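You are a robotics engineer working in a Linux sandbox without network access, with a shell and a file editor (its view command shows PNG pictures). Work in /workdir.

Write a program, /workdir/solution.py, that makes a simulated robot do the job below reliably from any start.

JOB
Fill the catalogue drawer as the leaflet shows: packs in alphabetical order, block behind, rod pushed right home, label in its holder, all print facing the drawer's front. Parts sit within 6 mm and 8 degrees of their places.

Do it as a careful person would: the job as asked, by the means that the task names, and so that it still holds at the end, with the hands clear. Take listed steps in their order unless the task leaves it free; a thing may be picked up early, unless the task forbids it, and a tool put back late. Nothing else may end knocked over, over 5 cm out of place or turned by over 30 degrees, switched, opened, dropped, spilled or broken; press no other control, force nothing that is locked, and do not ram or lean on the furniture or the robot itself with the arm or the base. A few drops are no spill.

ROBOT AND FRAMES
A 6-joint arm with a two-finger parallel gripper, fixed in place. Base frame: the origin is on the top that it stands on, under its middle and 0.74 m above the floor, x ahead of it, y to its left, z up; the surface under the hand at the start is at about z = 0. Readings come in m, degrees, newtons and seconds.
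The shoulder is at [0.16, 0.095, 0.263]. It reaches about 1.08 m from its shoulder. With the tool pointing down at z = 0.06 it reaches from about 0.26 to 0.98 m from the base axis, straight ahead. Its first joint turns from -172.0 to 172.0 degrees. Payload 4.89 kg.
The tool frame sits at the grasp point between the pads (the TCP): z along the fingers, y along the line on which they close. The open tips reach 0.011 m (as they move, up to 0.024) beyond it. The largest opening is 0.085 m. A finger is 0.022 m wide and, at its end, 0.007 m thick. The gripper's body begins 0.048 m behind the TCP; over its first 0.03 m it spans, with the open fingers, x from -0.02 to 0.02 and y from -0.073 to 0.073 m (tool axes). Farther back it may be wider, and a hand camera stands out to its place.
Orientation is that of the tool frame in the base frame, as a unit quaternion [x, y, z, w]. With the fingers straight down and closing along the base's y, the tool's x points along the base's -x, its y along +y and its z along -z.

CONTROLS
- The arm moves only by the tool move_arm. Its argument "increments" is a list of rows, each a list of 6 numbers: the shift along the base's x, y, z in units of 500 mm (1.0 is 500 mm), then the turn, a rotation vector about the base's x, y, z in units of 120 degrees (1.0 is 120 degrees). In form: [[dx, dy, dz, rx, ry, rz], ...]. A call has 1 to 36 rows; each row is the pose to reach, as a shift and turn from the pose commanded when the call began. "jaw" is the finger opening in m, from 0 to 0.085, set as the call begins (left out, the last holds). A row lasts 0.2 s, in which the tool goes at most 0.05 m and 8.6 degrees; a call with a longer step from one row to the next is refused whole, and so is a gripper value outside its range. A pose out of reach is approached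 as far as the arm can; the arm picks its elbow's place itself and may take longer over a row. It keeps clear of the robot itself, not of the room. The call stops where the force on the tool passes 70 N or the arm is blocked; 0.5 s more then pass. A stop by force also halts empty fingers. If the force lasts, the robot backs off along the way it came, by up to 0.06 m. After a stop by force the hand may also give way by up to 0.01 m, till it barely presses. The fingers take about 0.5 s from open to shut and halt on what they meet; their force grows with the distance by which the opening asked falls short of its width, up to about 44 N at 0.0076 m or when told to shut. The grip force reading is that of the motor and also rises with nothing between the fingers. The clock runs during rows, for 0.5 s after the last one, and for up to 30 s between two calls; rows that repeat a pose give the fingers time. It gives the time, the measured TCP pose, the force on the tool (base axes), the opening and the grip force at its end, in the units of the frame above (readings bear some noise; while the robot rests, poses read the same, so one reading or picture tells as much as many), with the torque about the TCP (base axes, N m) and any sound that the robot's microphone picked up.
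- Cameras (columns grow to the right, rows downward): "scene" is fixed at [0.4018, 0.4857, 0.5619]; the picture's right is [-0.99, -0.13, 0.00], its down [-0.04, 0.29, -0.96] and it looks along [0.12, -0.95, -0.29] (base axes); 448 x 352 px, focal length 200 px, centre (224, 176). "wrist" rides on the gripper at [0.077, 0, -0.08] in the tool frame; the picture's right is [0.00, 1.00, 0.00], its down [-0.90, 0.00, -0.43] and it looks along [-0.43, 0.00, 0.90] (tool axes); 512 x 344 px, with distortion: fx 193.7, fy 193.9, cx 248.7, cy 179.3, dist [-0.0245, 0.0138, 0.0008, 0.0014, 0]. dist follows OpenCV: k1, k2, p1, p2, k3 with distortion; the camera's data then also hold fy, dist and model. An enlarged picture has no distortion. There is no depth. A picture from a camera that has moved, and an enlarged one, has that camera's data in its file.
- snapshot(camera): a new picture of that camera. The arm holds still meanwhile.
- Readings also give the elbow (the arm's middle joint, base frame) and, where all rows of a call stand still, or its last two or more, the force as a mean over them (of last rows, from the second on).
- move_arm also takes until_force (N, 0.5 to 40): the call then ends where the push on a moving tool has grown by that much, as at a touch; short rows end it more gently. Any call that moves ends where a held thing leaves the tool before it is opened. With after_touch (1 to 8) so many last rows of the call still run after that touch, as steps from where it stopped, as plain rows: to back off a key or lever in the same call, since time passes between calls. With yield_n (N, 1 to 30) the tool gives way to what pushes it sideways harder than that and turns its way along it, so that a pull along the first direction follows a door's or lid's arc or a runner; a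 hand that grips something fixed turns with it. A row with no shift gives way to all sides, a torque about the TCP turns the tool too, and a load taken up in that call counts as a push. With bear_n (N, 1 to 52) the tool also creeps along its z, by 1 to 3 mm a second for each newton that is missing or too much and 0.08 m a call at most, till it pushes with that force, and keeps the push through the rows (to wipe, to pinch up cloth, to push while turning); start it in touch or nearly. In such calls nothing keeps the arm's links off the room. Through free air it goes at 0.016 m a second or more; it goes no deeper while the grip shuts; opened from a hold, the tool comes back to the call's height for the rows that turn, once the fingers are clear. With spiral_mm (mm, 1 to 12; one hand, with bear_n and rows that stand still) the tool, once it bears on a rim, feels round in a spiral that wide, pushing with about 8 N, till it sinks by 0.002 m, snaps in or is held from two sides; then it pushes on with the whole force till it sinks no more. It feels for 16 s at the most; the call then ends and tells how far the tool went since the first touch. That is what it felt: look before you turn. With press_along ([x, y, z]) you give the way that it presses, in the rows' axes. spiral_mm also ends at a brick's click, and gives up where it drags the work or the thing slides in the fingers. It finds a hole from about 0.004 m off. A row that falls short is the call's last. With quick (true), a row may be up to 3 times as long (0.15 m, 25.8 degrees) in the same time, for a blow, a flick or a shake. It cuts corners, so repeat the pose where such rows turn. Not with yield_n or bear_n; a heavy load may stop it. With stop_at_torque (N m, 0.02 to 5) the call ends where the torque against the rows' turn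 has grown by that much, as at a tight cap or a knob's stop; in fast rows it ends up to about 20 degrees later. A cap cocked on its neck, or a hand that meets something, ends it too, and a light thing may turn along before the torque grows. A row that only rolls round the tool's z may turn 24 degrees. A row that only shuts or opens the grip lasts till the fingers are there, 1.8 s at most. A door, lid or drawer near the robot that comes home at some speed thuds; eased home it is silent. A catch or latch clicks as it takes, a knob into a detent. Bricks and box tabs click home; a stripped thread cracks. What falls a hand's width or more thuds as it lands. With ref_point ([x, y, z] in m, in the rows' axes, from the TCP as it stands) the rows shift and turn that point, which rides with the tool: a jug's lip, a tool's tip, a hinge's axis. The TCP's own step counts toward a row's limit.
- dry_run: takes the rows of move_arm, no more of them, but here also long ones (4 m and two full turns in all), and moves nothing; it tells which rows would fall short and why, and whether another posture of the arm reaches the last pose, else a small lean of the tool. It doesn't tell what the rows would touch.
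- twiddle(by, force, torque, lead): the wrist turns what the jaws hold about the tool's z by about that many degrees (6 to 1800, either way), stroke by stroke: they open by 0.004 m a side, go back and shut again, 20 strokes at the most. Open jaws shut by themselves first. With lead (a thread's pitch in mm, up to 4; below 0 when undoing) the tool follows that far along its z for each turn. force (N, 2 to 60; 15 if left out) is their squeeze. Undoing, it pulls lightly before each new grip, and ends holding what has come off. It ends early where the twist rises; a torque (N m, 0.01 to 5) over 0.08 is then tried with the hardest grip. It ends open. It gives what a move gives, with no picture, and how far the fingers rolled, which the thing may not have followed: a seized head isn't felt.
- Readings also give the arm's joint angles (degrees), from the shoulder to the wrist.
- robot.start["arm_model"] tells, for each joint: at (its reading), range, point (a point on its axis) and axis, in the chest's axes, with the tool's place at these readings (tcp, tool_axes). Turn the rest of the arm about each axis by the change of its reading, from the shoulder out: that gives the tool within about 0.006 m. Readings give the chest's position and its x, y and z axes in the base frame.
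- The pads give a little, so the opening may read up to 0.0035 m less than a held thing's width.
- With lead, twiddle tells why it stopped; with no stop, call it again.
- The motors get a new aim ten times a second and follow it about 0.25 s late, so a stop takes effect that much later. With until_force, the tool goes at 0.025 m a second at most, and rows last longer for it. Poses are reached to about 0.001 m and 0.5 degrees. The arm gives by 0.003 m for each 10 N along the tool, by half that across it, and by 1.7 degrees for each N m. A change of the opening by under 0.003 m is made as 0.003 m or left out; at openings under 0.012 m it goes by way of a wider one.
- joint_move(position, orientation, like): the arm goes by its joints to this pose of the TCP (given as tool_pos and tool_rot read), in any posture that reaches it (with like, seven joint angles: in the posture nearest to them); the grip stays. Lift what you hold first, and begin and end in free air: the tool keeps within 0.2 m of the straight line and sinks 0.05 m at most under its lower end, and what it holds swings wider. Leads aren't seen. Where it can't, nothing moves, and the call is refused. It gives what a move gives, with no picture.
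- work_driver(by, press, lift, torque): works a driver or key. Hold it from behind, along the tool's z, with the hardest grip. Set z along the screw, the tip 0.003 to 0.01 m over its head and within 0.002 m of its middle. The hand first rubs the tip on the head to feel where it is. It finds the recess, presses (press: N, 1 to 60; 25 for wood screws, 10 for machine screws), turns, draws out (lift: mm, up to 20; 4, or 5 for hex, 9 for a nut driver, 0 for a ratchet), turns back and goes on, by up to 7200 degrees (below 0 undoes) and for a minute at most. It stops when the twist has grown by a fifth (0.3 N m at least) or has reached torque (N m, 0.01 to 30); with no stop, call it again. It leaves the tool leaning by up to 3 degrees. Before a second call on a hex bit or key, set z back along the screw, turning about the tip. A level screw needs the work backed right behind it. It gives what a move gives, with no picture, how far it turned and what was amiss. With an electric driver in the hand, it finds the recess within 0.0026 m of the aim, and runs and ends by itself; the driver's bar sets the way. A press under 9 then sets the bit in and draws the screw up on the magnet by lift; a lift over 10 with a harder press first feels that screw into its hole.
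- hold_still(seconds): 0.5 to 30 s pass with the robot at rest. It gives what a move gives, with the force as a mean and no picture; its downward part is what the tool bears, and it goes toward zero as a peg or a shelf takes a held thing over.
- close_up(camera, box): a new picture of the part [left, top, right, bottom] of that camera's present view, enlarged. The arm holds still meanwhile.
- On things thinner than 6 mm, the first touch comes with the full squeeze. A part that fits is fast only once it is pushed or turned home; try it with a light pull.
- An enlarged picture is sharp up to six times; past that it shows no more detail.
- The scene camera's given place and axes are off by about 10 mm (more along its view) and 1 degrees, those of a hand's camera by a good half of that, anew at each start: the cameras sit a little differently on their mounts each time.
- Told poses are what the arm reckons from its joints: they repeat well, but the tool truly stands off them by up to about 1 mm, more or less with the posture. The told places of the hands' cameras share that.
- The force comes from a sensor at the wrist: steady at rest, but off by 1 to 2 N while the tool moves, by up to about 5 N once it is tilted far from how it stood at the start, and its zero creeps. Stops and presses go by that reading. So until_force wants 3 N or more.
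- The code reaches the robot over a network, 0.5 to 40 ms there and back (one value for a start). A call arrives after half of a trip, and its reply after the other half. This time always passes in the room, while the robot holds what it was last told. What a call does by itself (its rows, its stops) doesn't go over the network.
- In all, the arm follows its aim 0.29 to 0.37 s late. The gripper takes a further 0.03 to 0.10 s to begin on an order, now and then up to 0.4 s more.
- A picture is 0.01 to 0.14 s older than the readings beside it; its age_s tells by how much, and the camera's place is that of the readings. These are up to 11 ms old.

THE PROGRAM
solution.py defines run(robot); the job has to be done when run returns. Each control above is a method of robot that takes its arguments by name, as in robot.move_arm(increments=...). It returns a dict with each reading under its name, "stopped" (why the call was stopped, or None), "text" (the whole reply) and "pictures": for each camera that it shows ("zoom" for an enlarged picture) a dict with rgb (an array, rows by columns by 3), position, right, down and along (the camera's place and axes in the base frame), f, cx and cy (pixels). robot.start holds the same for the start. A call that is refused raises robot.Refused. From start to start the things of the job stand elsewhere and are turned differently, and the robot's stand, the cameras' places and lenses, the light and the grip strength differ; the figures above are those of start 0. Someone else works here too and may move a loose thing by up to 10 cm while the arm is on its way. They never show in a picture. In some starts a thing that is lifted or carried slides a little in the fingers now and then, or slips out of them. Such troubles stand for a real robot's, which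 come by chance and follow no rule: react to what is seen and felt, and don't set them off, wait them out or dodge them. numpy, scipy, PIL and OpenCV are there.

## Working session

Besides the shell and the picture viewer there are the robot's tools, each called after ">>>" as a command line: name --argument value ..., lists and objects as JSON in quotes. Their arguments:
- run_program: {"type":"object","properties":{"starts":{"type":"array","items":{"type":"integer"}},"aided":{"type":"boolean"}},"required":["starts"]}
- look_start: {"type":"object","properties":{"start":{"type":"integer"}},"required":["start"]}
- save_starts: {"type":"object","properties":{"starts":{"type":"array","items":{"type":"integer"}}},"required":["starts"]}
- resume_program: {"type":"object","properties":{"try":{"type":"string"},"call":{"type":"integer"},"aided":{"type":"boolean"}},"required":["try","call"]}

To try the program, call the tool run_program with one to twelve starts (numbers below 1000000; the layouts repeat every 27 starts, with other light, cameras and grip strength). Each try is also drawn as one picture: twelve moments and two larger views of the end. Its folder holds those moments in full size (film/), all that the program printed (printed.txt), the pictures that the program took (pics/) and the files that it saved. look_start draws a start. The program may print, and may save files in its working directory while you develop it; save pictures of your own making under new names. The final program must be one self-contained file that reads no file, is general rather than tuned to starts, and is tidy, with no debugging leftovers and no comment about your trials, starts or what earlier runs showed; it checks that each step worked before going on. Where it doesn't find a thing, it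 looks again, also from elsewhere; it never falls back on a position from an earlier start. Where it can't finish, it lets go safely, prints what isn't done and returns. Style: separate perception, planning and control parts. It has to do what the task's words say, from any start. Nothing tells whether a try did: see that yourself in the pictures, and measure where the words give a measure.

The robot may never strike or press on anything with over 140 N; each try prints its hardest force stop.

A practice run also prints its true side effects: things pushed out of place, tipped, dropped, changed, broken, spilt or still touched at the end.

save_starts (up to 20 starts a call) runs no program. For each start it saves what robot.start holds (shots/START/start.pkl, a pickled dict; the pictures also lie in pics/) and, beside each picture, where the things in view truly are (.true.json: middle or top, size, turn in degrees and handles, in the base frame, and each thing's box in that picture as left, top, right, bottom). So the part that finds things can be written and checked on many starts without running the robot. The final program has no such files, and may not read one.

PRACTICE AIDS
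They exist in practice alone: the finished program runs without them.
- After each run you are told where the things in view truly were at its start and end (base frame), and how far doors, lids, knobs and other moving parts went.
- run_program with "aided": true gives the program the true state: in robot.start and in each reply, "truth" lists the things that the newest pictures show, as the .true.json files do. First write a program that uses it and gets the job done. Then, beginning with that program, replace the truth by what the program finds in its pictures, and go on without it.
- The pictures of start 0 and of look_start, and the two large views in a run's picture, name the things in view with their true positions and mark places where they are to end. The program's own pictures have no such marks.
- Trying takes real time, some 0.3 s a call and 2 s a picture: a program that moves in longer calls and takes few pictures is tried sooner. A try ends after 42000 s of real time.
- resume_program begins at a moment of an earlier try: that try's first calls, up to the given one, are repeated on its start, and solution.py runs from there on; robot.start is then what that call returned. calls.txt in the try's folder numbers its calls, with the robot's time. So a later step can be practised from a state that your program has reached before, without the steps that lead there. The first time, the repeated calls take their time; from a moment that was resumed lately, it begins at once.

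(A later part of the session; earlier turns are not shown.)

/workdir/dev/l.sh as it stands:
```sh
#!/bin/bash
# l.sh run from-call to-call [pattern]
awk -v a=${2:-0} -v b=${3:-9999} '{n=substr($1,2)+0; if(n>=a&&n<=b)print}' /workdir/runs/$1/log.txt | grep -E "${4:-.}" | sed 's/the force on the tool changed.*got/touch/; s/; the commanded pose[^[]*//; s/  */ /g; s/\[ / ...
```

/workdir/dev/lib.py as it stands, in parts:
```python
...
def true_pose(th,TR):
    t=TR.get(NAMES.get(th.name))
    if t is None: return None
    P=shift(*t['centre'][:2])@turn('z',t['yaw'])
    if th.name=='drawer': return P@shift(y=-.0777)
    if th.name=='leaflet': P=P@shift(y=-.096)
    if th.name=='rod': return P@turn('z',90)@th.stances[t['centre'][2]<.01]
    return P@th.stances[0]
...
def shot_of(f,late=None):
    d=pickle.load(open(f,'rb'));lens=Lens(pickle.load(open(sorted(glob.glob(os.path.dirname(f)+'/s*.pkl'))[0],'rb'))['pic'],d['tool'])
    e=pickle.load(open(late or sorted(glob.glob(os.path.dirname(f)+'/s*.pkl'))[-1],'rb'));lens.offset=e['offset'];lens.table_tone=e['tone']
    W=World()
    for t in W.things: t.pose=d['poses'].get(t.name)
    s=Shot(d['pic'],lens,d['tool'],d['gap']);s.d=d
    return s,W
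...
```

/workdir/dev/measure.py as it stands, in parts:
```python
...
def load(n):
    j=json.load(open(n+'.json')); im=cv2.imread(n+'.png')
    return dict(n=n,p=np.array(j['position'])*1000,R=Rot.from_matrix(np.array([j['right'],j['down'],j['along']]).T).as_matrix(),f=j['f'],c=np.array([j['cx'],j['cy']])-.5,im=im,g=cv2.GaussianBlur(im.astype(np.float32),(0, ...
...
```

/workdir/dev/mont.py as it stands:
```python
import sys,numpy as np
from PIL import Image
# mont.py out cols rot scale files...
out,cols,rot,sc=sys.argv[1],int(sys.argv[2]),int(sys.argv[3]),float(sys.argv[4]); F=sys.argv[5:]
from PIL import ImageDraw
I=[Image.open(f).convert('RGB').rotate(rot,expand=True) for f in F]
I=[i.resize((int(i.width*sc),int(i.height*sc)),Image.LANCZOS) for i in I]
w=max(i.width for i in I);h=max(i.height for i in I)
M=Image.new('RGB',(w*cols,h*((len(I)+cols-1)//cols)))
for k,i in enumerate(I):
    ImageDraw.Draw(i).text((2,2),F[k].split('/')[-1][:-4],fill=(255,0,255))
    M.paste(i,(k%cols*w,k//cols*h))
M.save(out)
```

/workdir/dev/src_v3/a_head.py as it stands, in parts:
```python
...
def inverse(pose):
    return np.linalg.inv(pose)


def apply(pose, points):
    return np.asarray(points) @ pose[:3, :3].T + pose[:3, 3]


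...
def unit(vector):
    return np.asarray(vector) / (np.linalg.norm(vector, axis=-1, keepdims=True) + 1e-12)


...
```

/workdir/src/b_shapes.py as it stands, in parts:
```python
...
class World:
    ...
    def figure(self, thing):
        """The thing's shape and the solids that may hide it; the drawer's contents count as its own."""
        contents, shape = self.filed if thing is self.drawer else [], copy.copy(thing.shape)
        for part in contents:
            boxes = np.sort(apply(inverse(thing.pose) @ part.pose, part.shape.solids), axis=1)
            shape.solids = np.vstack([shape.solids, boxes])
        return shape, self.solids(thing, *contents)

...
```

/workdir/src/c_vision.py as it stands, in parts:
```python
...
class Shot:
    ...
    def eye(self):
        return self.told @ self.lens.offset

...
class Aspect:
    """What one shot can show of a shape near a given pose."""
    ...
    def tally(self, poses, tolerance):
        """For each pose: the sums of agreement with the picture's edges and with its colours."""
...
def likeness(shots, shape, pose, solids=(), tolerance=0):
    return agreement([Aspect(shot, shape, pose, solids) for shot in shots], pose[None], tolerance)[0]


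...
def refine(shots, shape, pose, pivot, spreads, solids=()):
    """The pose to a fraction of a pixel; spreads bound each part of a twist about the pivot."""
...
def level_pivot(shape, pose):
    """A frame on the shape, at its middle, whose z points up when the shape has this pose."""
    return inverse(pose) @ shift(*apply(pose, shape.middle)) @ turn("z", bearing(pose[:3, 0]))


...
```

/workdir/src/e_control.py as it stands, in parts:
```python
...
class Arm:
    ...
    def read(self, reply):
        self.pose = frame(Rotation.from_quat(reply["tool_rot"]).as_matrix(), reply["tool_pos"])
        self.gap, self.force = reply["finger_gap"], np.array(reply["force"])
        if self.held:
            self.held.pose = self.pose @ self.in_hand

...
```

```bash
cd /workdir && cat src/f_job.py
```

```text
# ============================================================================
# The job
# ============================================================================

# How far from its place in the drawer a part is looked for, as a twist.
IN_SLOT, IN_HOLDER = (0.004, 0.018, 0, 0, 0, 0.06), (0.008, 0, 0.014, 0, 0.6, 0)


class Hands:
    """Picks things up, carries them and puts them down."""

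    def __init__(self, world, planner, arm, scout):
        self.world, self.planner, self.arm, self.scout = world, planner, arm, scout

    def grasp(self, thing, grip, way):
        """Comes down this way and shuts the fingers on the thing."""
        arm, tool = self.arm, thing.pose @ grip.approach
        self.planner.failed_grasps.append(tool)
        arm.move(way[:1], jaw=grip.opening)
        if arm.feel([*way, tool]) and not (grip.thin and apart(arm.pose, tool)[0] < 3 * MM):
            raise Setback(f"the fingers met something on the way to the {thing.name}", thing)
        if grip.thin:
            arm.set_jaw(grip.width + 8 * MM)
            if arm.feel([shift(z=-6 * MM) @ arm.aim], 3, 0.004):
                grazing = frame(arm.aim[:3, :3], apply(arm.pose, (0, 0, tip_reach(arm.gap) - tip_reach(grip.width))))
                arm.settle(shift(z=0.3 * MM) @ grazing, np.zeros(3), MM * tool[:3, 1])
            arm.set_jaw(grip.width - 2 * MM)
        arm.set_jaw(0)
        log('gripped', thing.name, arm.gap, arm.force, tw(inverse(tool) @ arm.pose))  #DEV
        if not max(0.45 * grip.width, grip.width - 4 * MM) < arm.gap < grip.width + 4 * MM:
            arm.set_jaw(grip.opening)
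            raise Setback(f"the fingers missed the {thing.name}", thing)
        self.planner.failed_grasps.pop()

    def take(self, thing, grips, serves):
        """Picks the thing up, just clear of the table. Returns False if none of the grips that serve can be taken."""
        arm, planner = self.arm, self.planner
        for _ in range(4):
            grip = planner.choose_grip(arm.aim, thing, thing.pose, grips, serves)
            if grip is None:
                return False
            planned = thing.pose
            arm.spread()
            arm.go(planner.pick(thing, planned, grip)[0][-1])
            self.scout.confirm(thing)
            if thing.shape.is_sheet and apart(planned, thing.pose)[0] < 5 * MM:
                thing.pose = planned  # a sheet is measured poorly from its edge
            ways = planner.pick(thing, thing.pose, grip)
            if ways and apart(planned, thing.pose)[1] < 20:
                self.grasp(thing, grip, ways[0][::-1])
                arm.held, arm.grip = thing, grip
                arm.as_taken = arm.in_hand = grip.in_hand(arm.pose, thing.pose)
                arm.move(ways[1][:1], 0.08)
                return True
        raise Setback(f"the {thing.name} cannot be reached", thing)

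    def let_go(self, opening):
        self.arm.held = None
        self.arm.set_jaw(opening)

    def set_down(self, spot):
        arm, thing = self.arm, self.arm.held
        empty, loaded = self.planner.pick(thing, spot, arm.grip)
        if self.planner.can_skim(arm.room(), arm.aim, loaded[0]):
            del loaded[1:]
        else:
            arm.go(loaded[-1])
            if thing is not self.world.label:
                self.scout.check_hand()
        arm.feel([*loaded[::-1], spot @ inverse(arm.in_hand)])
        self.let_go(arm.grip.opening)
        thing.pose = spot
        short = max(arm.aim[2, 3] - (spot @ arm.grip.approach)[2, 3], 0)
        arm.move([shift(z=short) @ pose for pose in empty], 0.08)

    def put_aside(self):
        """Sets what is held down on the nearest free spot."""
        arm, thing = self.arm, self.arm.held
        stances = [shift(z=drop) @ stance for stance in sum(stages(self.world, thing), ())
                   for drop in (0, 0.006, 0.012, 0.018)]
        for spot in self.planner.spots(thing, list(filter(arm.grip.suits, stances))[:1], 0.04):
            if self.planner.pick(thing, spot, arm.grip):
                self.set_down(spot)
                thing.lose()
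                return
        raise Setback(f"there is no room for the {thing.name}")

    def drag(self, thing):
        """Draws a thing that no grip can reach into the open, with the shut fingertips on its top."""
        arm, plan = self.arm, self.planner.drag(thing)
        if plan is None:
            raise Setback(f"the {thing.name} cannot be reached", thing)
        way, offset = plan
        arm.go(way[0])
        arm.set_jaw(0)
        arm.feel(way[1:], 4, 0.012)
        log('DRAG', offset * 1000, arm.force)  #DEV
        arm.send([frame(position=offset * share) @ arm.aim for share in np.linspace(0, 1, 20)], bear_n=6)
        arm.move([shift(z=0.03) @ arm.aim], 0.05)

    def fetch(self, thing, grips, course):
        """Gets the thing into the hand so that it can follow its course, if need be by way of other spots."""
        serves = functools.cache(lambda grip: self.planner.delivers(thing, grip, course))
        for _ in range(5):
            if thing is self.world.label:
                self.scout.check_print()
            if self.take(thing, [grip for grip in grips if grip.suits(thing.pose)], serves):
                return
            detour = self.planner.detour(thing, list(filter(serves, plainest(grips, 12))))
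            if detour is None:
                self.drag(thing)
            elif self.take(thing, detour[0], bool):
                self.set_down(detour[1])
            self.scout.locate(thing)
        raise Setback(f"the {thing.name} cannot be picked up where it lies", thing)

    def take_hold(self, thing, grips):
        """Grips a part that sits in the drawer, without lifting it. Returns the grip."""
        arm = self.arm
        for grip in sorted(grips, key=lambda grip: grip.cost + self.planner.travel(arm.aim, thing.pose @ grip.hold)):
            way = self.planner.room(grip.opening, ignore=[thing]).way_out(thing.pose @ grip.approach, -MM)
            if way:
                arm.go(way[-1])
                self.grasp(thing, grip, way[::-1])
                return grip
        raise Setback(f"the {thing.name} cannot be reached", self.world.drawer)

    def push(self, thing, courses, force):
        """Pushes a part in the drawer to its stop with the shut fingers."""
        arm, poses = self.arm, self.planner.push(thing, courses)
        if poses is None:
            raise Setback(f"the {thing.name} cannot be reached", self.world.drawer)
        arm.go(poses[0])
        arm.set_jaw(0)
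        if arm.feel(poses[:-1]):
            raise Setback(f"the fingers met something on the way to the {thing.name}", self.world.drawer)
        arm.feel(poses[-1:], force, 0.008)
        log('pushed', arm.force @ self.world.drawer.pose[:3, :3], tw(inverse(poses[-1]) @ arm.pose))  #DEV
        arm.move(poses[-2::-1], 0.08)

    def feed(self, length, unloaded):
        """Moves the held rod on into the drawer, giving way to what presses it sideways."""
        arm, axes = self.arm, self.world.drawer.pose[:3, :3]
        start, offset = arm.aim, np.zeros(3)
        for offset[1] in np.linspace(0, length, 2 + int(length / 0.014))[1:]:
            stuck = arm.feel([frame(position=axes @ offset) @ start], 7, 0.012)
            load = (arm.force - unloaded) @ axes
            log('feed', load, offset * 1000)  #DEV
            offset += 0.3 * MM * (load - load.clip(-0.8, 0.8))
            if stuck:
                break

    def slide_drawer(self, spot):
        arm, drawer = self.arm, self.world.drawer
        plan = self.planner.slide(spot)
        if plan is None:
            raise Setback("there is no free way to slide the drawer", drawer)
        grip, poses = plan
        arm.spread()
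        arm.go(shift(z=0.09) @ drawer.pose @ grip.approach)
        self.scout.confirm(drawer)
        self.grasp(drawer, grip, [shift(z=0.03) @ drawer.pose @ grip.approach])
        stopped = arm.follow([[pose @ grip.hold for pose in poses[1:]]], 0.025)
        self.world.put(drawer, upright(arm.pose @ inverse(grip.hold)))
        self.let_go(grip.opening)
        arm.move([shift(z=0.09) @ arm.aim], 0.08)
        self.scout.confirm(drawer)
        if stopped:
            raise Setback(stopped, drawer)


class Job:
    """The leaflet's steps. Each checks its result and can be begun again after a setback."""

    def __init__(self, robot):
        self.robot, self.world = robot, World()
        self.planner = Planner(self.world, Kinematics(robot.start))
        self.arm = Arm(robot, self.planner)
        self.scout = Scout(robot, self.world, self.planner, self.arm)
        self.hands = Hands(self.world, self.planner, self.arm, self.scout)
        self.drawer_home = None

    def make_room(self, is_handy):
        """Slides the drawer to where the arm can work on it."""
        if not is_handy():
            if self.drawer_home is None:
                self.drawer_home = self.world.drawer.pose
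            self.hands.slide_drawer(self.planner.handy_spot(is_handy))

    def aimed(self, course):
        """The tool poses at which the held thing follows this course."""
        return [self.world.drawer.pose @ step @ inverse(self.arm.in_hand) for step in course]

    def check_hand(self):
        thing = self.arm.held
        if not self.scout.check_hand():
            self.hands.put_aside()
            raise Setback(f"the {thing.name} sat badly in the fingers", thing)

    def bring(self, thing, grips, course):
        """Holds the thing at the start of its course, and sees that the drawer is there."""
        if self.arm.held is not thing:
            self.make_room(lambda: self.planner.can_deliver(thing, grips, course))
            self.hands.fetch(thing, grips, course)
        self.arm.go(self.aimed(course)[0])
        self.scout.confirm(self.world.drawer)

    def is_in_slot(self, thing, rank):
        """Near enough for the next part to nudge it home. The block may face either way."""
        distance, angle = apart(thing.pose, self.world.drawer.pose @ slot(rank))
        return distance < (11 if rank else 19) * MM and (angle < 6 or thing is self.world.block and angle > 174)

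    def lower(self, poses):
        """Takes the held part down into the drawer, then along its floor. From a wall, it feels for the opening."""
        arm, axes, bottom = self.arm, self.world.drawer.pose[:3, :2], poses[-3]
        for number, offset in enumerate(trials((0, -2.5, 2.5, -5, 5), (0, -1.8), 0.7)):
            aside = frame(position=axes @ offset)
            above = [shift(z=arm.aim[2, 3] + 3 * MM - bottom[2, 3]) @ aside @ bottom] if number else poses[:-3]
            if number:
                arm.move([shift(z=3 * MM) @ arm.aim], 0.02)
            landed = arm.feel([*above, aside @ bottom])
            height = arm.pose[2, 3] - bottom[2, 3]
            log('lowered', offset * 1000, landed, round(height * 1000, 1))  #DEV
            if height < 0.012:
                arm.feel([shift(z=landed * (height + 3 * MM)) @ aside @ pose for pose in poses[-2:]])
                return
        arm.move([shift(z=poses[0][2, 3] - arm.aim[2, 3]) @ arm.aim], 0.05)
        raise Setback(f"the {arm.held.name} met something on its way in", self.world.drawer)

    def stand_in_drawer(self, rank):
        """Files the pack of this rank, or after the packs the block."""
        arm, world = self.arm, self.world
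        thing = [*world.packs, world.block][rank]
        grips, course = (block_grips(), block_course()) if thing is world.block else (pack_grips(), pack_course(rank))
        if arm.held or not self.is_in_slot(thing, rank):
            self.bring(thing, grips, course)
            self.check_hand()
            self.lower(self.aimed(course))
            self.hands.let_go(arm.grip.width + 4 * MM)
            thing.pose = world.drawer.pose @ slot(rank)
            arm.move([arm.aim @ shift(z=-0.035)], 0.03)
        self.scout.view_drawer(apply(slot(rank), thing.shape.middle))
        if self.scout.measure(thing, slot(rank), IN_SLOT) is None or not self.is_in_slot(thing, rank):
            raise Setback(f"the {thing.name} does not stand in its place", thing)
        world.filed.append(thing)

    def start_rod(self):
        """Puts the rod's point through the hole in the front."""
        arm, rod, drawer = self.arm, self.world.rod, self.world.drawer
        course = rod_course()
        if not arm.held:
            self.make_room(self.planner.can_thread)
        self.bring(rod, rod_grips(), course)
        arm.move(self.aimed(course)[1:2])
        if arm.feel(self.aimed(course)[2:3]):
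            raise Setback("the rod met something before the drawer")
        self.check_hand()
        before, axes = self.aimed(course)[3], drawer.pose[:3, :3]
        for across, up in trials((0, -3, 3), (0, -3, 3, -6, 6), 2.5):
            aside = shift(y=across) @ about(shift(z=0.018), turn("y", np.degrees(up / ROD_HALF)))
            arm.settle(before @ aside, apply(arm.in_hand, (ROD_HALF, 0, 0)), -4 * MM * axes[:, 1])
            outside, unloaded = arm.aim, arm.force
            log('settled', tw(inverse(drawer.pose @ course[3]) @ rod.pose))  #DEV
            if self.rod_enters(unloaded):
                self.hands.feed(ROD_STARTED - self.world.rod_depth, unloaded)
                self.hands.let_go(0.014)
                self.world.filed.append(rod)
                arm.move([frame(position=-0.01 * axes[:, 1]) @ arm.aim @ shift(z=-0.03)], 0.03)
                return
            arm.move([outside], 0.02)
        arm.move(self.aimed(course)[2:3], 0.05)
        self.hands.put_aside()
        raise Setback("the rod does not find the hole", drawer, rod)

    def rod_enters(self, unloaded):
        """Pushes the rod at the front. It is in the hole if it goes on lightly, or holds against a light pull."""
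        arm, world, forward = self.arm, self.world, self.world.drawer.pose[:3, 1]
        arm.feel([frame(position=0.012 * forward) @ arm.aim], 3, 0.006)
        log('touch', world.rod_depth * 1000, (arm.force - unloaded) @ world.drawer.pose[:3, :3])  #DEV
        if world.rod_depth < 3.5 * MM:
            return False
        self.hands.feed(0.016 - world.rod_depth, unloaded)
        push = (unloaded - arm.force) @ forward
        arm.move([frame(position=-0.004 * forward) @ arm.aim], 0.01)
        log('pull', (arm.force - unloaded) @ world.drawer.pose[:3, :3])  #DEV
        return push < 2.5 or (arm.force - unloaded) @ forward > 1.2

    def see_rod(self):
        """How far the rod is seen to be in. While most of it is out, it hangs a little."""
        depth = self.world.rod_depth
        self.scout.view_drawer((0, (depth - ROD_HOME) / 2, HOLE_HEIGHT), (0.45 * (depth > 0.13), -0.15, 1))
        hole = shift(x=ROD_HALF - depth + INNER_FRONT / 2)
        place = rod_at(depth, DROOP * (depth < 0.12))
        if self.scout.measure(self.world.rod, place, [0.025, 0.001, 0, 0, 0, 0.05], hole) is None:
            raise Setback("the rod is not to be seen in its hole", self.world.drawer)
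        return self.world.rod_depth

    def thread_rod(self):
        """Holds the rod level by its knob and feeds it through the packs into the block."""
        arm, rod, drawer = self.arm, self.world.rod, self.world.drawer
        depth = self.see_rod()
        if depth > ROD_THREADED - 8 * MM:
            return
        grip = self.hands.take_hold(rod, [grip for grip in knob_grips() if self.planner.delivers(rod, grip, knob_course()[1:])])
        unloaded = arm.force
        arm.move([drawer.pose @ rod_at(depth) @ grip.hold], 0.01)
        self.hands.feed(ROD_THREADED + 2 * MM - depth, unloaded)
        rod.pose = arm.pose @ inverse(grip.hold)
        self.hands.let_go(grip.width + 8 * MM)
        arm.move([frame(position=-0.015 * drawer.pose[:3, 1]) @ arm.aim], 0.03)
        if self.see_rod() < ROD_THREADED - 8 * MM:
            raise Setback("the rod is stuck on its way through the packs")

    def push_rod(self):
        world = self.world
        self.hands.push(world.rod, push_courses(), 8)
        world.rod.pose = world.drawer.pose @ rod_at(ROD_HOME)
        if self.see_rod() < ROD_HOME - 1.5 * MM:
            raise Setback("the rod is not right home")

    def close_up_packs(self):
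        """The rod takes the packs along; moving the block forward brings them back to their places."""
        arm, world, drawer = self.arm, self.world, self.world.drawer
        for slack in np.array([1.5, 2.5, 3.5, 4.5]) * MM:
            self.scout.view_drawer(drawer.shape.middle)
            first, last = (self.scout.measure(world.packs[rank], slot(rank), IN_SLOT) for rank in (0, 4))
            if first is None or last is None:
                raise Setback("the packs are not to be seen in the drawer", drawer)
            if first[1, 3] < 4 * MM:
                return
            world.block.pose = drawer.pose @ slot(4) @ shift(y=last[1, 3] + PACK_THICKNESS)
            grip = self.hands.take_hold(world.block, follower_grips())
            arm.feel([frame(position=-(first[1, 3] + slack) * drawer.pose[:3, 1]) @ arm.aim], 9, 0.004)
            log('closed', arm.force @ drawer.pose[:3, :3], arm.gap)  #DEV
            self.hands.let_go(grip.opening)
            self.scout.view_drawer(drawer.shape.middle)
            self.push_rod()
        raise Setback("the packs stand too far back")

    def insert_label(self):
        arm, label, drawer = self.arm, self.world.label, self.world.drawer
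        course = label_course()
        self.bring(label, label_grips() if abs(label.pose[2, 1]) < 0.25 else lying_label_grips(), course)
        for back in np.array([0, 1.2, -1.2, 2.4]) * MM:
            if self.label_enters([shift(y=back) @ step for step in course]):
                self.hands.let_go(arm.grip.width + 8 * MM)
                self.world.filed.append(label)
                arm.move([shift(z=0.02) @ arm.aim], 0.03)
                return
            arm.move([shift(z=0.02) @ arm.aim], 0.02)
        self.hands.put_aside()
        raise Setback("the label does not go into its holder", drawer, label)

    def label_enters(self, course):
        """Takes the held label along its course by touch. Returns whether it went into the holder."""
        arm, label, axes = self.arm, self.world.label, self.world.drawer.pose[:3, :3]
        arm.move(self.aimed(course)[:1], 0.05)
        if arm.feel(self.aimed(course)[1:2], 3.5, 0.006):
            arm.in_hand = inverse(arm.pose) @ shift(z=FRONT_HEIGHT - label.pose[2, 3]) @ label.pose
        log('stood', (label.pose[2, 3] - FRONT_HEIGHT) * 1000)  #DEV
        over, dipped, at_back, past_side, level, inside = self.aimed(course)[2:]
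        arm.move([shift(z=0.008) @ arm.aim, over], 0.03)
        if arm.feel([dipped], 4, 0.012):
            return False
        arm.move([at_back], 0.005)
        arm.feel([past_side], 3.5, 0.005)
        aside = frame(position=axes[:, 0] * ((arm.pose - past_side)[:3, 3] @ axes[:, 0] + LABEL_OVERRUN))
        log('side', aside[:3, 3] @ axes * 1000, arm.force @ axes)  #DEV
        arm.feel([aside @ level, aside @ inside], 3, 0.004)
        for reach in np.array([2, 2.8, 0]) * MM:
            log('inserted', tw(inverse(self.world.drawer.pose @ course[-1]) @ label.pose), arm.force @ axes)  #DEV
            if apart(arm.pose, aside @ inside)[0] < 0.011:
                arm.feel([aside @ inside], 5, 0.006)
                return apart(arm.pose, aside @ inside)[0] < 0.007
            if reach:
                arm.rub(axes[:, :2], (MM, reach))
        return False

    def fit_label(self):
        """Puts the label in its holder, and presses it down if it has not slid down by itself."""
        world, label = self.world, self.world.label
        if label not in world.filed:
            self.insert_label()
        for _ in range(3):
            self.scout.view_drawer(apply(LABEL_PLACE, label.shape.middle), (0, -0.6, 1))
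            raised = shift(z=0.011) @ LABEL_PLACE
            offset = self.scout.measure(label, raised, IN_HOLDER, frame(position=label.shape.middle))
            if offset is None or apart(offset, np.eye(4))[1] > 10:
                world.filed.remove(label)
                raise Setback("the label does not sit in its holder", label if offset is None else world.drawer)
            if (raised @ offset)[2, 3] < HOLDER_SEAT + 2.5 * MM:
                return
            self.hands.push(label, press_courses(), 8)
        world.filed.remove(label)
        raise Setback("the label does not go down in its holder")

    def restore_drawer(self):
        """Slides the drawer back to where it stood."""
        drawer = self.world.drawer
        if self.drawer_home is not None:
            middle = frame(position=drawer.shape.middle)
            distance, angle = apart(drawer.pose @ middle, self.drawer_home @ middle)
            if distance > 0.03 or angle > 20:
                self.hands.slide_drawer(self.drawer_home)

    def inspect(self):
        """Looks the filled drawer over, and sets right what has shifted."""
        self.close_up_packs()
        if self.see_rod() < ROD_HOME - 1.5 * MM:
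            self.push_rod()
        self.fit_label()

    def withdraw(self):
        """Puts down what is still held and takes the hand clear."""
        if self.arm.held:
            self.hands.put_aside()
        self.arm.rise()

    def persist(self, step, *needed):
        """Carries a step out; after a setback, finds what is in doubt and tries again."""
        in_doubt = []
        for attempts_left in range(15, -1, -1):
            try:
                while in_doubt := in_doubt or [thing for thing in needed if thing.pose is None]:
                    if in_doubt[0] not in self.world.filed and in_doubt[0] is not self.arm.held:
                        self.scout.locate(in_doubt[0])
                    del in_doubt[0]
                return step()
            except Setback as setback:
                in_doubt += [thing for thing in setback.in_doubt if thing not in in_doubt]
                if not attempts_left:
                    raise
            except (ArithmeticError, LookupError, TypeError, ValueError, cv2.error) as error:
                import traceback; log('Error', traceback.format_exc())  #DEV
                in_doubt = [thing for thing in (*needed, self.world.drawer) if thing.pose is not None]
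                if not attempts_left:
                    raise Setback(f"what was seen made no sense ({error})") from error

    def steps(self):
        """What is to be done, in order: its name, how, and the things that it needs."""
        world = self.world
        return [("finding the things", self.scout.survey),
                ("calibrating the camera", self.scout.calibrate),
                ("looking at the parts", self.scout.take_stock),
                *[(f"filing the {thing.name}", functools.partial(self.stand_in_drawer, rank), thing)
                  for rank, thing in enumerate([*world.packs, world.block])],
                ("starting the rod", self.start_rod, world.rod),
                ("threading the rod", self.thread_rod),
                ("pushing the rod home", self.push_rod),
                ("closing up the packs", self.close_up_packs),
                ("fitting the label", self.fit_label, world.label),
                ("putting the drawer back", self.restore_drawer),
                ("the last check", self.inspect, world.label)]

    def run(self):
        left = self.steps()
        try:
            while left:
                self.persist(*left[0][1:])
                del left[0]
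            print("The drawer is filled.")
        except Setback as setback:
            print(f"Gave up because {setback}. Not done: {', '.join(step[0] for step in left)}.")
        try:
            self.persist(self.withdraw)
        except Setback as setback:
            print(f"The hand could not be cleared because {setback}.")


def run(robot):
    Job(robot).run()
```

```bash
cd /workdir && dev/l.sh 064_start173 305 330 | head -40; echo; dev/l.sh 064_start179 60 80 | head -30; echo; grep -n label runs/064_start173/log.txt | head -5; grep -n label runs/064_start159/log.txt | head -20 | cut -c1-160
```

```text
[305 553] accept drawer [0.32] [251.35 458.95 48.55] 14.1 T[251. 459. 48.] y14.0 t0
[306 553] measure rod 0.49 [0.48 -1.03 0.01 -0. -0. -1.11] R[0.2 78.7 17. ] y0.0 t0
[309 556] accept drawer [0.53] [250.76 459.19 48.5 ] 14.1 T[251. 459. 48.] y14.0 t0
[310 556] measure red pack 0.54 [-0.46 1.04 -0.04 -0. -0. -0.06] R[-0.2 31.4 52. ] y0.0 t0
[311 556] measure purple pack 0.59 [0.07 3.09 0.03 -0. -0. 0.12] R[-0.5 133.5 52. ] y0.0 t0
[311 556] STEP fit_label cpu 51
[314 560] accept label [0.76] [340.48 56.39 22.01] -119.6 T[341. 56. 22.] y-119.0 t0
[317 564] REJECT label [0.28] [340.67 57.37 22.01] -120.0 T[341. 56. 22.] y-119.0 t0
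[317 564] SETBACK the label is not where it was
[320 567] accept label [0.8] [340.38 56.67 22.01] -119.6 T[341. 56. 22.] y-119.0 t0
[323 569] accept label [0.8] [340.41 56.63 22.01] -119.6 T[341. 56. 22.] y-119.0 t0
[326 572] REJECT label [0.29] [341.62 58.35 22.01] -119.5 T[341. 56. 22.] y-119.0 t0
[326 572] SETBACK the label is not where it was
[329 576] accept label [0.81] [340.56 56.7 22.02] -119.6 T[341. 56. 22.] y-119.0 t0

[60 86] accept rod rest [0.45 0.45 0.14] [249.83 -179.38 11.49] -0.2 T[250. -180. 12.] y180.0 t0
[63 91] accept rod [0.37 0.24] [208.2 -222.58 5.31] 0.5 T[179. -223. 5.] y91.0 t2
[72 101] REJECT3 rod [0.33] [194.38 -223.1 3.12] 0.4 T[179. -223. 5.] y91.0 t2
[72 101] askew at [240. -270. 120.]
[72 101] REJECT3 rod [] [277.52 -258.1 117.23] 159.4 [-0.55 -0.03 0.83] T[179. -223. 5.] y91.0 t2
[75 114] accept rod [0.45 0.26 0.11] [179.77 -222.78 5.31] -179.2 T[179. -223. 5.] y91.0 t2

14:[65 94] accept label stand [0.74 0.74 0.28] [340.85  56.49   6.35] -119.5 T[341.  56.   7.] y-119.0 t0
15:[68 100] accept label [0.73 0.47 0.24] [340.43  56.69  22.  ] -119.6 T[341.  56.  22.] y-119.0 t0
111:[311 556] STEP fit_label cpu 51
112:[314 560] accept label [0.76] [340.48  56.39  22.01] -119.6 T[341.  56.  22.] y-119.0 t0
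113:[317 564] REJECT label [0.28] [340.67  57.37  22.01] -120.0 T[341.  56.  22.] y-119.0 t0
14:[65 95] accept label stand [0.81 0.81 0.38] [416.95 130.34   6.35] 118.5 T[417. 130.   7.] y-61.0 t0
15:[68 103] REJECT label [0.35 0.26 0.11] [417.05 130.28  22.  ] -61.6 T[417. 130.  22.] y-61.0 t0
16:[71 108] REJECT label [0.33 0.22 0.11] [  31.2  -204.22    1.  ] -0.5 [ 0. -1.  0.] T[417. 130.  22.] y-61.0 t0
17:[74 112] REJECT label [0.1  0.04 0.04] [ 217.46 -180.12    1.  ] -0.4 [ 0. -1.  0.] T[417. 130.  22.] y-61.0 t0
18:[77 114] REJECT label [0.23 0.15 0.14] [ 152.65 -190.92    1.  ] 89.5 [-0. -1.  0.] T[417. 130.  22.] y-61.0 t0
19:[80 117] REJECT label [0.31 0.25 0.19] [ 170.28 -177.99    1.01] -0.4 [ 0. -1.  0.] T[417. 130.  22.] y-61.0 t0
116:[331 594] STEP fit_label cpu 54
117:[335 600] REJECT label [0.37 0.33 0.28] [416.87 129.91  22.01] -61.5 T[417. 130.  22.] y-61.0 t0
118:[338 606] REJECT label [0.13 0.12 0.1 ] [ -0.78 636.01   1.  ] 89.5 [0. 1. 0.] T[417. 130.  22.] y-61.0 t0
119:[341 609] REJECT label [0.27 0.24 0.22] [-16.88 574.82  16.  ] -90.5 T[417. 130.  22.] y-61.0 t0
120:[344 612] REJECT label [] [-152.01  560.35   16.  ] -84.5 [ 0.  0. -1.] T[417. 130.  22.] y-61.0 t0
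121:[347 614] REJECT label [] [-143.4   498.02    1.  ] 89.5 [-0.  1.  0.] T[417. 130.  22.] y-61.0 t0
123:[356 625] REJECT3 label [0.33 0.25 0.24] [180.91 455.75 106.29] -48.5 [-0.01  0.4   0.92] T[417. 130.  22.] y-61.0 t0
125:[365 665] REJECT3 label [0.32 0.3  0.27] [170.98 464.83  96.61] -48.5 [0.   0.33 0.94] T[417. 130.  22.] y-61.0 t0
126:[386 721] REJECT label [0.35 0.29 0.27] [417.06 130.34  22.01] -61.5 T[417. 130.  22.] y-61.0 t0
127:[390 728] REJECT label [0.17 0.  ] [ 153.41 -187.47    1.  ] 84.4 [-0. -1.  0.] T[417. 130.  22.] y-61.0 t0
128:[393 732] REJECT label [0.31 0.25] [ 165.32 -177.05    1.  ] -0.4 [-0.  1. -0.] T[417. 130.  22.] y-61.0 t0
129:[396 736] REJECT label [0.13 0.13 0.08] [ 158.05 -128.93    1.  ] 89.8 [-0.  1.  0.] T[417. 130.  22.] y-61.0 t0
130:[399 739] REJECT label [0.26 0.23 0.21] [270.99 -58.37  16.  ] 89.5 [ 0. -0. -1.] T[417. 130.  22.] y-61.0 t0
132:[408 750] REJECT3 label [] [ 187.48 -119.18  130.78] -86.4 [ 0.11  0.52 -0.85] T[417. 130.  22.] y-61.0 t0
```

```bash
cd /workdir && cat dev/hooks.py dev/lib.py dev/x_main.py; ls runs/064_start159 | head -30; grep -n "label" runs/064_start179/log.txt | head -8 | cut -c1-140;  grep -n "label" runs/064_start161/log.txt | head -8 | cut -c1-140
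```

```text
# ---- development hooks
import pickle,time,sys
np.set_printoptions(precision=2,suppress=True,linewidth=200)
NAMES={'drawer':'oak catalogue drawer','block':'follower block','rod':'brass card rod','rod rest':'rod rest','label':'drawer label','label stand':'slotted label stand','leaflet':'catalogue leaflet',**{f'{c} pack':f'{c} card pack' for c in PACK_COLOURS}}
DEV=dict(n=0,calls=0,truth={},log=None,clock=0)
def tw(P): x=to_twist(P);return np.r_[x[:3]*1000,np.degrees(x[3:])]
def log(*a):
    if DEV['log'] is None: DEV['log']=open('log.txt','w')
    print(f"[{DEV['calls']} {DEV['clock']:.0f}]",*a,file=DEV['log'],flush=True)
def tr(name):
    t=DEV['truth'].get(NAMES[name]);return '' if t is None else f"T{np.array(t['centre'])*1000} y{t['yaw']} t{t['tilt']}"
def draw(shot,items,tag,solids=()):
    im=cv2.resize(np.clip(shot.rgb,0,255).astype('u1'),None,fx=2,fy=2,interpolation=cv2.INTER_CUBIC)
    for shape,pose in items:
        a=Aspect(shot,shape,pose,solids)
        for u in (shot.project(apply(pose,a.points))+.5)*2-.5: cv2.circle(im,tuple(np.round(u*16).astype(int)),14,(0,255,0),-1,cv2.LINE_AA,4)
    cv2.imwrite(f"v{DEV['calls']:03d}_{tag.replace(' ','_')}.jpg",im[...,::-1])
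class Spy:
    def __init__(s,r):
        s.r=r;s.start=r.start;s.Refused=r.Refused
        for t in r.start.get('truth') or []: DEV['truth'][t['name']]=t
    def __getattr__(s,n):
        def f(**k):
            r=getattr(s.r,n)(**k);DEV['calls']+=1;DEV['clock']=r.get('clock',DEV['clock']);DEV['reply']=r
            for t in r.get('truth') or []: DEV['truth'][t['name']]=t
            if r.get('stopped'): log('STOP',r['stopped'],r.get('force'),r.get('tool_pos'),r.get('finger_gap'))
            for l in r['text'].split('\n'):
                if any(w in l.lower() for w in('sound','heard','thud','click')): log('SOUND',l)
            return r
        return f
def wrap_(cls,name,after=None,before=None):
    old=getattr(cls,name)
    def f(s,*a,**k):
        b=before(s,*a,**k) if before else None
        r=old(s,*a,**k)
        if after: after(s,r,b,*a,**k)
        return r
    setattr(cls,name,f)
def _shot(s,r,b,*a,**k):
    DEV['shot']=r;p=list(DEV['reply']['pictures'].values())[0]
    pickle.dump(dict(pic=p,tool=r.tool,gap=s.arm.gap,offset=s.lens.offset,tone=s.lens.table_tone,poses={t.name:t.pose for t in s.world.things},in_hand=s.arm.in_hand,held=s.arm.held and s.arm.held.name,truth=DEV['reply'].get('truth')),open(f"s{DEV['calls']:03d}.pkl",'wb'))
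wrap_(Scout,'shoot',_shot)
def rel(*names):
    T=DEV['truth'];d=T.get(NAMES['drawer'])
    if not d: return ''
    D=shift(*d['centre'][:2])@turn('z',d['yaw'])@shift(y=-.0777)
    return ' '.join(f"R{np.round(apply(inverse(D),T[NAMES[n]]['centre'])*1000,1)} y{wrap(T[NAMES[n]]['yaw']-d['yaw'])} t{T[NAMES[n]]['tilt']}" for n in names if NAMES[n] in T)
def _acc(s,r,b,thing,shots,poses,*a):
    P=thing.pose if r else poses[0];sh,so=s.world.figure(thing)
    log(('accept' if r else 'REJECT')+'3'*(len(shots)>1),thing.name,np.sort([f[0] for f in DEV['fits']])[::-1][:3],apply(P,thing.shape.middle)*1000,round(bearing(P[:3,0]),1),*([P[2,:3]] if P[2,2]<.999 else []),tr(thing.name))
    for i,shot in enumerate(shots): draw(shot,[(sh,P)],thing.name+('' if r else '_no')+(str(i) if len(shots)>1 else ''),so)
wrap_(Scout,'adopt',_acc)
def _hand(s,r,b,*a):
    sc,shots,H=DEV['hand'];th=s.arm.held
    log('hand',th.name,round(sc,2),tw(s.arm.grip.hold@H),'gap',s.arm.gap,apply(s.arm.pose@H,th.shape.middle)*1000,'nom',apply(s.arm.pose@inverse(s.arm.grip.hold),th.shape.middle)*1000,tr(th.name));[draw(x,[(th.shape,s.arm.pose@H)],'hand'+'2'*i) for i,x in enumerate(shots)]
wrap_(Scout,'check_hand',_hand)
wrap_(Job,'persist',None,lambda s,step,*a:log('STEP',getattr(step,'__name__',None) or step.args,'cpu',round(time.process_time())))
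wrap_(Hands,'slide_drawer',None,lambda s,spot:log('SLIDE',tw(inverse(s.world.drawer.pose@shift(y=.078))@spot@shift(y=.078)),'cpu',round(time.process_time())))
wrap_(Hands,'set_down',None,lambda s,spot:log('SETDOWN',s.arm.held.name,spot[:3,3],spot[2,:3]))
wrap_(Arm,'can_run',lambda s,r,b,route:r or log('SHORT dry',s.planner.kinematics.joints(s.aim,False),s.planner.kinematics.joints(route[-1],False),DEV['reply']['text'][:150].replace(chr(10),'|')))
_si=Setback.__init__
def _sb(s,*a): _si(s,*a);log('SETBACK',a[0])
Setback.__init__=_sb
import pickle,glob,re,time,os,json
def source(parts):
    return ''.join(open(f).read() for f in sorted(glob.glob('/workdir/src/[%s]_*.py'%parts)))
src=source(os.environ.get('PARTS','abcd'))
if '#MAT#' in src: src=src.replace('#MAT#','\n'.join(f'"{m}":((0,0,0),(1,1,1)),' for m in 'table red yellow green blue purple cards paper walnut brass front oak brown kraft'.split()))
exec(src)
np.set_printoptions(precision=2,suppress=True,linewidth=200)
NAMES={'drawer':'oak catalogue drawer','block':'follower block','rod':'brass card rod','rod rest':'rod rest','label':'drawer label','label stand':'slotted label stand','leaflet':'catalogue leaflet',**{f'{c} pack':f'{c} card pack' for c in PACK_COLOURS}}
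def true_pose(th,TR):
    t=TR.get(NAMES.get(th.name))
    if t is None: return None
    P=shift(*t['centre'][:2])@turn('z',t['yaw'])
    if th.name=='drawer': return P@shift(y=-.0777)
    if th.name=='leaflet': P=P@shift(y=-.096)
    if th.name=='rod': return P@turn('z',90)@th.stances[t['centre'][2]<.01]
    return P@th.stances[0]
def load(run):
    d=pickle.load(open(run+'/data.pkl','rb'));TR={}
    for x in d:
        for t in x['truth']: TR[t['name']]=t
    lens=Lens(d[1]['pic'],d[1]['tool']);S=[]
    for x in d[1:]:
        s=Shot(x['pic'],lens,x['tool'],x['gap']);s.tag=x['tag'];S.append(s);lens.mounts.append(inverse(s.tool)@s.told)
    lens.learn_table([s for s in S if s.tag=='sweep'])
    return lens,S,TR
def tw(P): x=to_twist(P);return np.r_[x[:3]*1000,np.degrees(x[3:])]
def draw(shot,items,solids=(),k=1):
    im=cv2.resize(np.clip(shot.rgb,0,255).astype('u1'),None,fx=k,fy=k,interpolation=cv2.INTER_CUBIC)
    for shape,pose in items:
        if pose is None: continue
        a=Aspect(shot,shape,pose,solids)
        for u in (shot.project(apply(pose,a.points))+.5)*k-.5: cv2.circle(im,tuple(np.round(u*16).astype(int)),8,(0,255,0),-1,cv2.LINE_AA,4)
    return im
def save(T,cols,name='/workdir/pics/m.png'):
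    h=max(t.shape[0] for t in T);w=max(t.shape[1] for t in T)
    T=[np.pad(t,((0,h-t.shape[0]),(0,w-t.shape[1]),(0,0))) for t in T];T+=[T[0]*0]*(-len(T)%cols)
    cv2.imwrite(name,np.vstack([np.hstack(T[i:i+cols]) for i in range(0,len(T),cols)])[...,::-1])
RUNS=['/workdir/runs/007_start0']+[os.path.dirname(f) for f in sorted(glob.glob('/workdir/runs/009*/data.pkl'))]
def layout(k):
    TR={}
    for f in glob.glob(f'/workdir/shots/{k}/pics/*.true.json'):
        j=json.load(open(f))
        for t in (j if isinstance(j,list) else j['things']): TR[t['name']]=t
    return TR
def shot_of(f,late=None):
    d=pickle.load(open(f,'rb'));lens=Lens(pickle.load(open(sorted(glob.glob(os.path.dirname(f)+'/s*.pkl'))[0],'rb'))['pic'],d['tool'])
    e=pickle.load(open(late or sorted(glob.glob(os.path.dirname(f)+'/s*.pkl'))[-1],'rb'));lens.offset=e['offset'];lens.table_tone=e['tone']
    W=World()
    for t in W.things: t.pose=d['poses'].get(t.name)
    s=Shot(d['pic'],lens,d['tool'],d['gap']);s.d=d
    return s,W
def state(run,n,filed=0):
    s,W=shot_of(f'/workdir/runs/{run}/s{n:03d}.pkl');k=int(run.split('start')[1])%27
    W.filed=[*W.packs,W.block,W.rod,W.label][:filed];W.table=ConvexHull([np.array(t['centre'][:2]) for t in layout(k).values()]+[np.zeros(2)]).equations
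    return s,W,Planner(W,Kinematics(pickle.load(open(f'/workdir/shots/{k}/start.pkl','rb'))))
_run=run
def guard(f):
    import traceback
    t0=time.time()
    try: f()
    except Exception as e: log(traceback.format_exc());print('CRASH',repr(e))
    log('END real',round(time.time()-t0),'cpu',round(time.process_time()),'MB',__import__('resource').getrusage(0).ru_maxrss//1024,rel(*[c+' pack' for c in PACK_COLOURS],'block','rod','label'))
def run(robot): guard(lambda:_run(Spy(robot)))
calls.txt
film
film.png
log.txt
pics
printed.txt
s003.pkl
s006.pkl
s009.pkl
s012.pkl
s015.pkl
s018.pkl
s021.pkl
s022.pkl
s025.pkl
s028.pkl
s031.pkl
s034.pkl
s038.pkl
s041.pkl
s044.pkl
s047.pkl
s050.pkl
s053.pkl
s056.pkl
s059.pkl
s062.pkl
s065.pkl
s068.pkl
s071.pkl
19:[87 130] accept label stand [0.78 0.78 0.34] [ 164.47 -291.86    6.35] 29.7 T[ 165. -292.    7.] y-150.0 t0
20:[90 136] REJECT label [0.34 0.26 0.09] [ 164.43 -292.01   22.01] -150.3 T[ 165. -292.   22.] y-150.0 t0
21:[93 141] REJECT label [0.13 0.05 0.04] [557.99 128.47   1.  ] 179.9 [ 0. -1.  0.] T[ 165. -292.   22.] y-150.0 t0
22:[96 143] REJECT label [0.13 0.12 0.06] [407.82 122.13   1.  ] 179.9 [-0. -1. -0.] T[ 165. -292.   22.] y-150.0 t0
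23:[99 146] REJECT label [0.13 0.05 0.05] [319.75 125.11   1.  ] 179.9 [ 0. -1. -0.] T[ 165. -292.   22.] y-150.0 t0
24:[102 148] REJECT label [0.13 0.06 0.06] [453.77 125.44   1.  ] 179.9 [ 0. -1.  0.] T[ 165. -292.   22.] y-150.0 t0
122:[365 640] STEP fit_label cpu 72
123:[369 647] REJECT label [0.32 0.28 0.24] [ 164.17 -292.11   22.01] -150.3 T[ 165. -292.   22.] y-150.0 t0
14:[65 92] accept label stand [0.66 0.66 0.23] [ 114.91 -337.89    6.35] -0.8 T[ 115. -339.    7.] y179.0 t0
15:[68 101] REJECT label [0.35 0.27 0.11] [ 114.99 -338.09   22.  ] 179.5 T[ 115. -339.   22.] y179.0 t0
16:[71 106] REJECT label [0.13 0.06 0.05] [442.95 127.94   1.  ] -180.0 [ 0. -1. -0.] T[ 115. -339.   22.] y179.0 t0
17:[74 108] REJECT label [0.15 0.04 0.04] [468.04 127.77   1.  ] -180.0 [ 0. -1.  0.] T[ 115. -339.   22.] y179.0 t0
18:[77 110] REJECT label [0. 0. 0.] [476.68 287.79   1.  ] -82.7 [ 0. -1.  0.] T[ 115. -339.   22.] y179.0 t0
19:[80 113] REJECT label [0.02 0.01 0.  ] [410.6  287.58   1.  ] 96.7 [ 0. -1. -0.] T[ 115. -339.   22.] y179.0 t0
125:[369 639] STEP fit_label cpu 69
126:[373 646] REJECT label [0.29 0.26 0.22] [ 114.89 -338.03   22.01] 179.4 T[ 115. -339.   22.] y179.0 t0
```

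```bash
cd /workdir && cat > /tmp/t1.py <<'E'
exec(open('/workdir/dev/lib.py').read())
for run,n in (('064_start159',68),('064_start179',90),('064_start161',68),('064_start173',68),('064_start173',317)):
    s,W=shot_of(f'/workdir/runs/{run}/s{n:03d}.pkl')
    TR={t['name']:t for t in s.d['truth']}
    P=true_pose(W.label,TR)
    sh,so=W.figure(W.label)
    P=refine([s],sh,P,level_pivot(sh,P),[0.003, 0.003, 0.0008 * sh.radius, 0.0005, 0.0005, 0.03],so)
    a=Aspect(s,sh,P,so)
    print(run,n,len(sh.points),len(a.points),a.weights.sum(),a.least,a.tally(P[None],0).ravel(),len(a.spots),likeness([s],sh,P,so),unit(apply(inverse(P),s.eye[:3,3])))
E
python /tmp/t1.py; python dev/mont.py pics/m.png 2 0 0.6 runs/064_start159/v068* runs/064_start179/v090* runs/064_start173/v068* runs/064_start173/v317*
```

```text
064_start159 68 213 96 79.05357345226507 25.56 [67.87  5.08] 23 0.34687567629035393 [-0.    0.45  0.89]
064_start179 90 213 96 79.02063009051044 25.56 [66.89  5.13] 23 0.3430524245932796 [-0.    0.45  0.89]
064_start161 68 213 96 79.05551760667927 25.56 [69.73  4.93] 23 0.35232537107493667 [0.   0.45 0.89]
064_start173 68 213 125 107.96848466483262 25.56 [85.88 22.08] 23 0.7329407667300578 [-0.   -0.46  0.89]
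064_start173 317 213 169 124.33325421103963 25.56 [53.39  2.02] 5 0.23514149694389738 [ 0.18 -0.02  0.98]
```

View /workdir/pics/m.png

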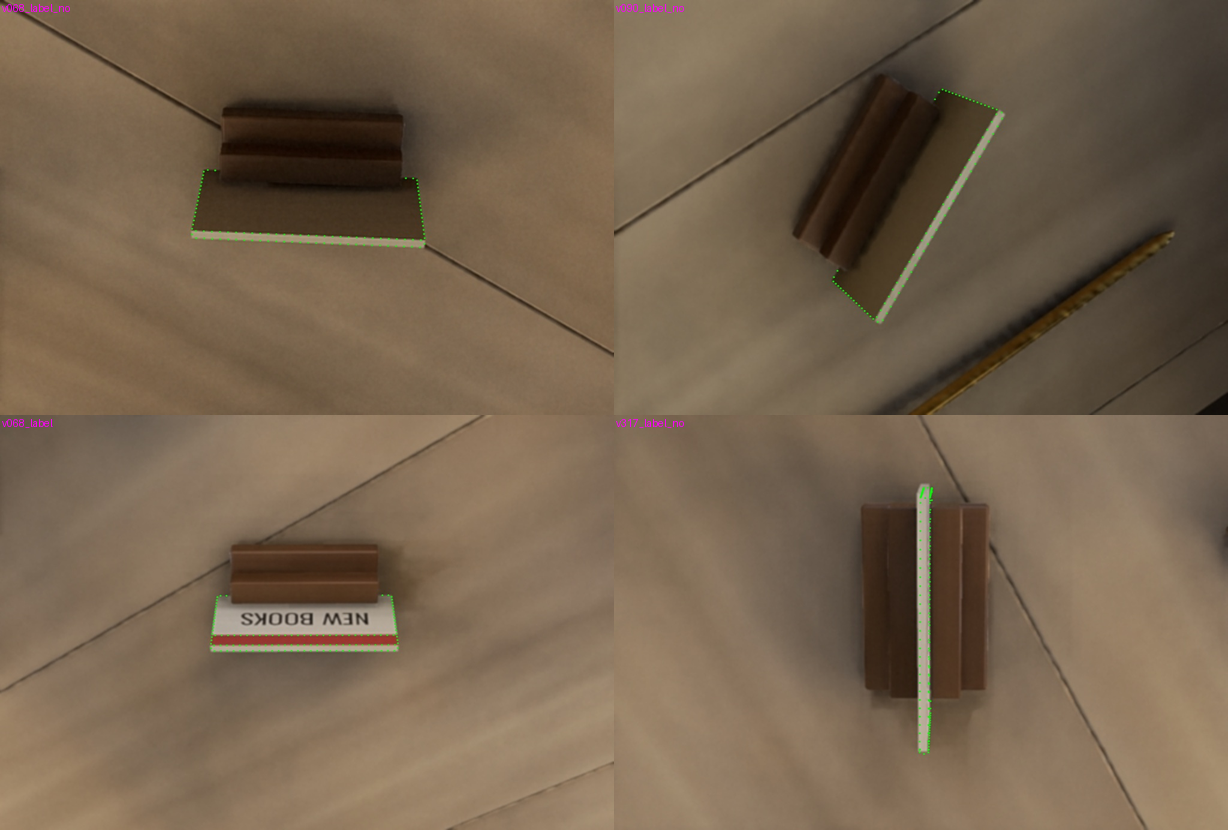

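```bash
cd /workdir && python - <<'E'
import json,glob
j=json.load(open(glob.glob('shots/0/pics/*scene.true.json')[0]))
for t in (j if isinstance(j,list) else j['things']):
    if 'label' in t['name']: print(t)
E
for d in runs/05[3-7]_* runs/064*; do echo -n "$(basename $d): "; sed -n '/STEP fit_label/,/gripped label/p' $d/log.txt | grep -E "(accept|REJECT) label \[[0-9.]+\]" | head -4 | awk '{printf "%s%s ", $1,$5}'; echo; done; ls runs/053*/s003.pkl | wc -l; df -h /workdir | tail -1
```

```text
{'name': 'drawer label', 'centre': [0.151, -0.313, 0.022], 'size': [0.058, 0.002, 0.032], 'yaw': -149.0, 'tilt': 0, 'foot_top_z': [0.006, 0.038], 'box': [298, 236, 309, 246]}
053_start123: [44[0.72] [47[0.68] 
054_start135: [304[0.7] [308[0.6] 
054_start136: [331[0.79] [334[0.58] 
054_start137: [307[0.67] [310[0.45] 
054_start138: [319[0.71] [322[0.68] 
054_start139: [321[0.83] [324[0.59] 
054_start140: [380[0.73] [383[0.46] 
054_start141: 
054_start142: [456[0.66] [459[0.55] 
054_start143: 
054_start144: [306[0.78] [309[0.66] 
054_start145: [344[0.87] [347[0.61] 
054_start146: 
055_start141: 
056_start141: 
057_start147: [362[0.64] [365[0.4] 
057_start148: [357[0.76] [360[0.67] 
057_start149: [419[0.71] [422[0.52] 
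057_start150: [402[0.63] [405[0.57] 
057_start151: [396[0.71] [399[0.48] 
057_start152: 
057_start153: 
057_start154: 
057_start155: [346[0.68] [349[0.63] 
057_start156: [340[0.8] [343[0.64] 
057_start157: [311[0.85] [314[0.59] 
057_start158: [316[0.74] [319[0.53] 
064_start159: [682[0.84] [685[0.69] 
064_start160: [414[0.61] [417[0.47] 
064_start161: [837[0.15] [944[0.7] [947[0.64] 
064_start170: [328[0.6] [331[0.44] 
064_start173: [314[0.76] [317[0.28] [320[0.8] [323[0.8] 
064_start179: [378[0.1] [590[0.07] [754[0.1] [934[0.31] 
064_start180: [392[0.76] [395[0.54] 
064_start181: [324[0.74] [327[0.64] 
1
/dev/vda        252G  7.4G   74G  10% /sed: can't read runs/055_start141/log.txt: No such file or directory
```

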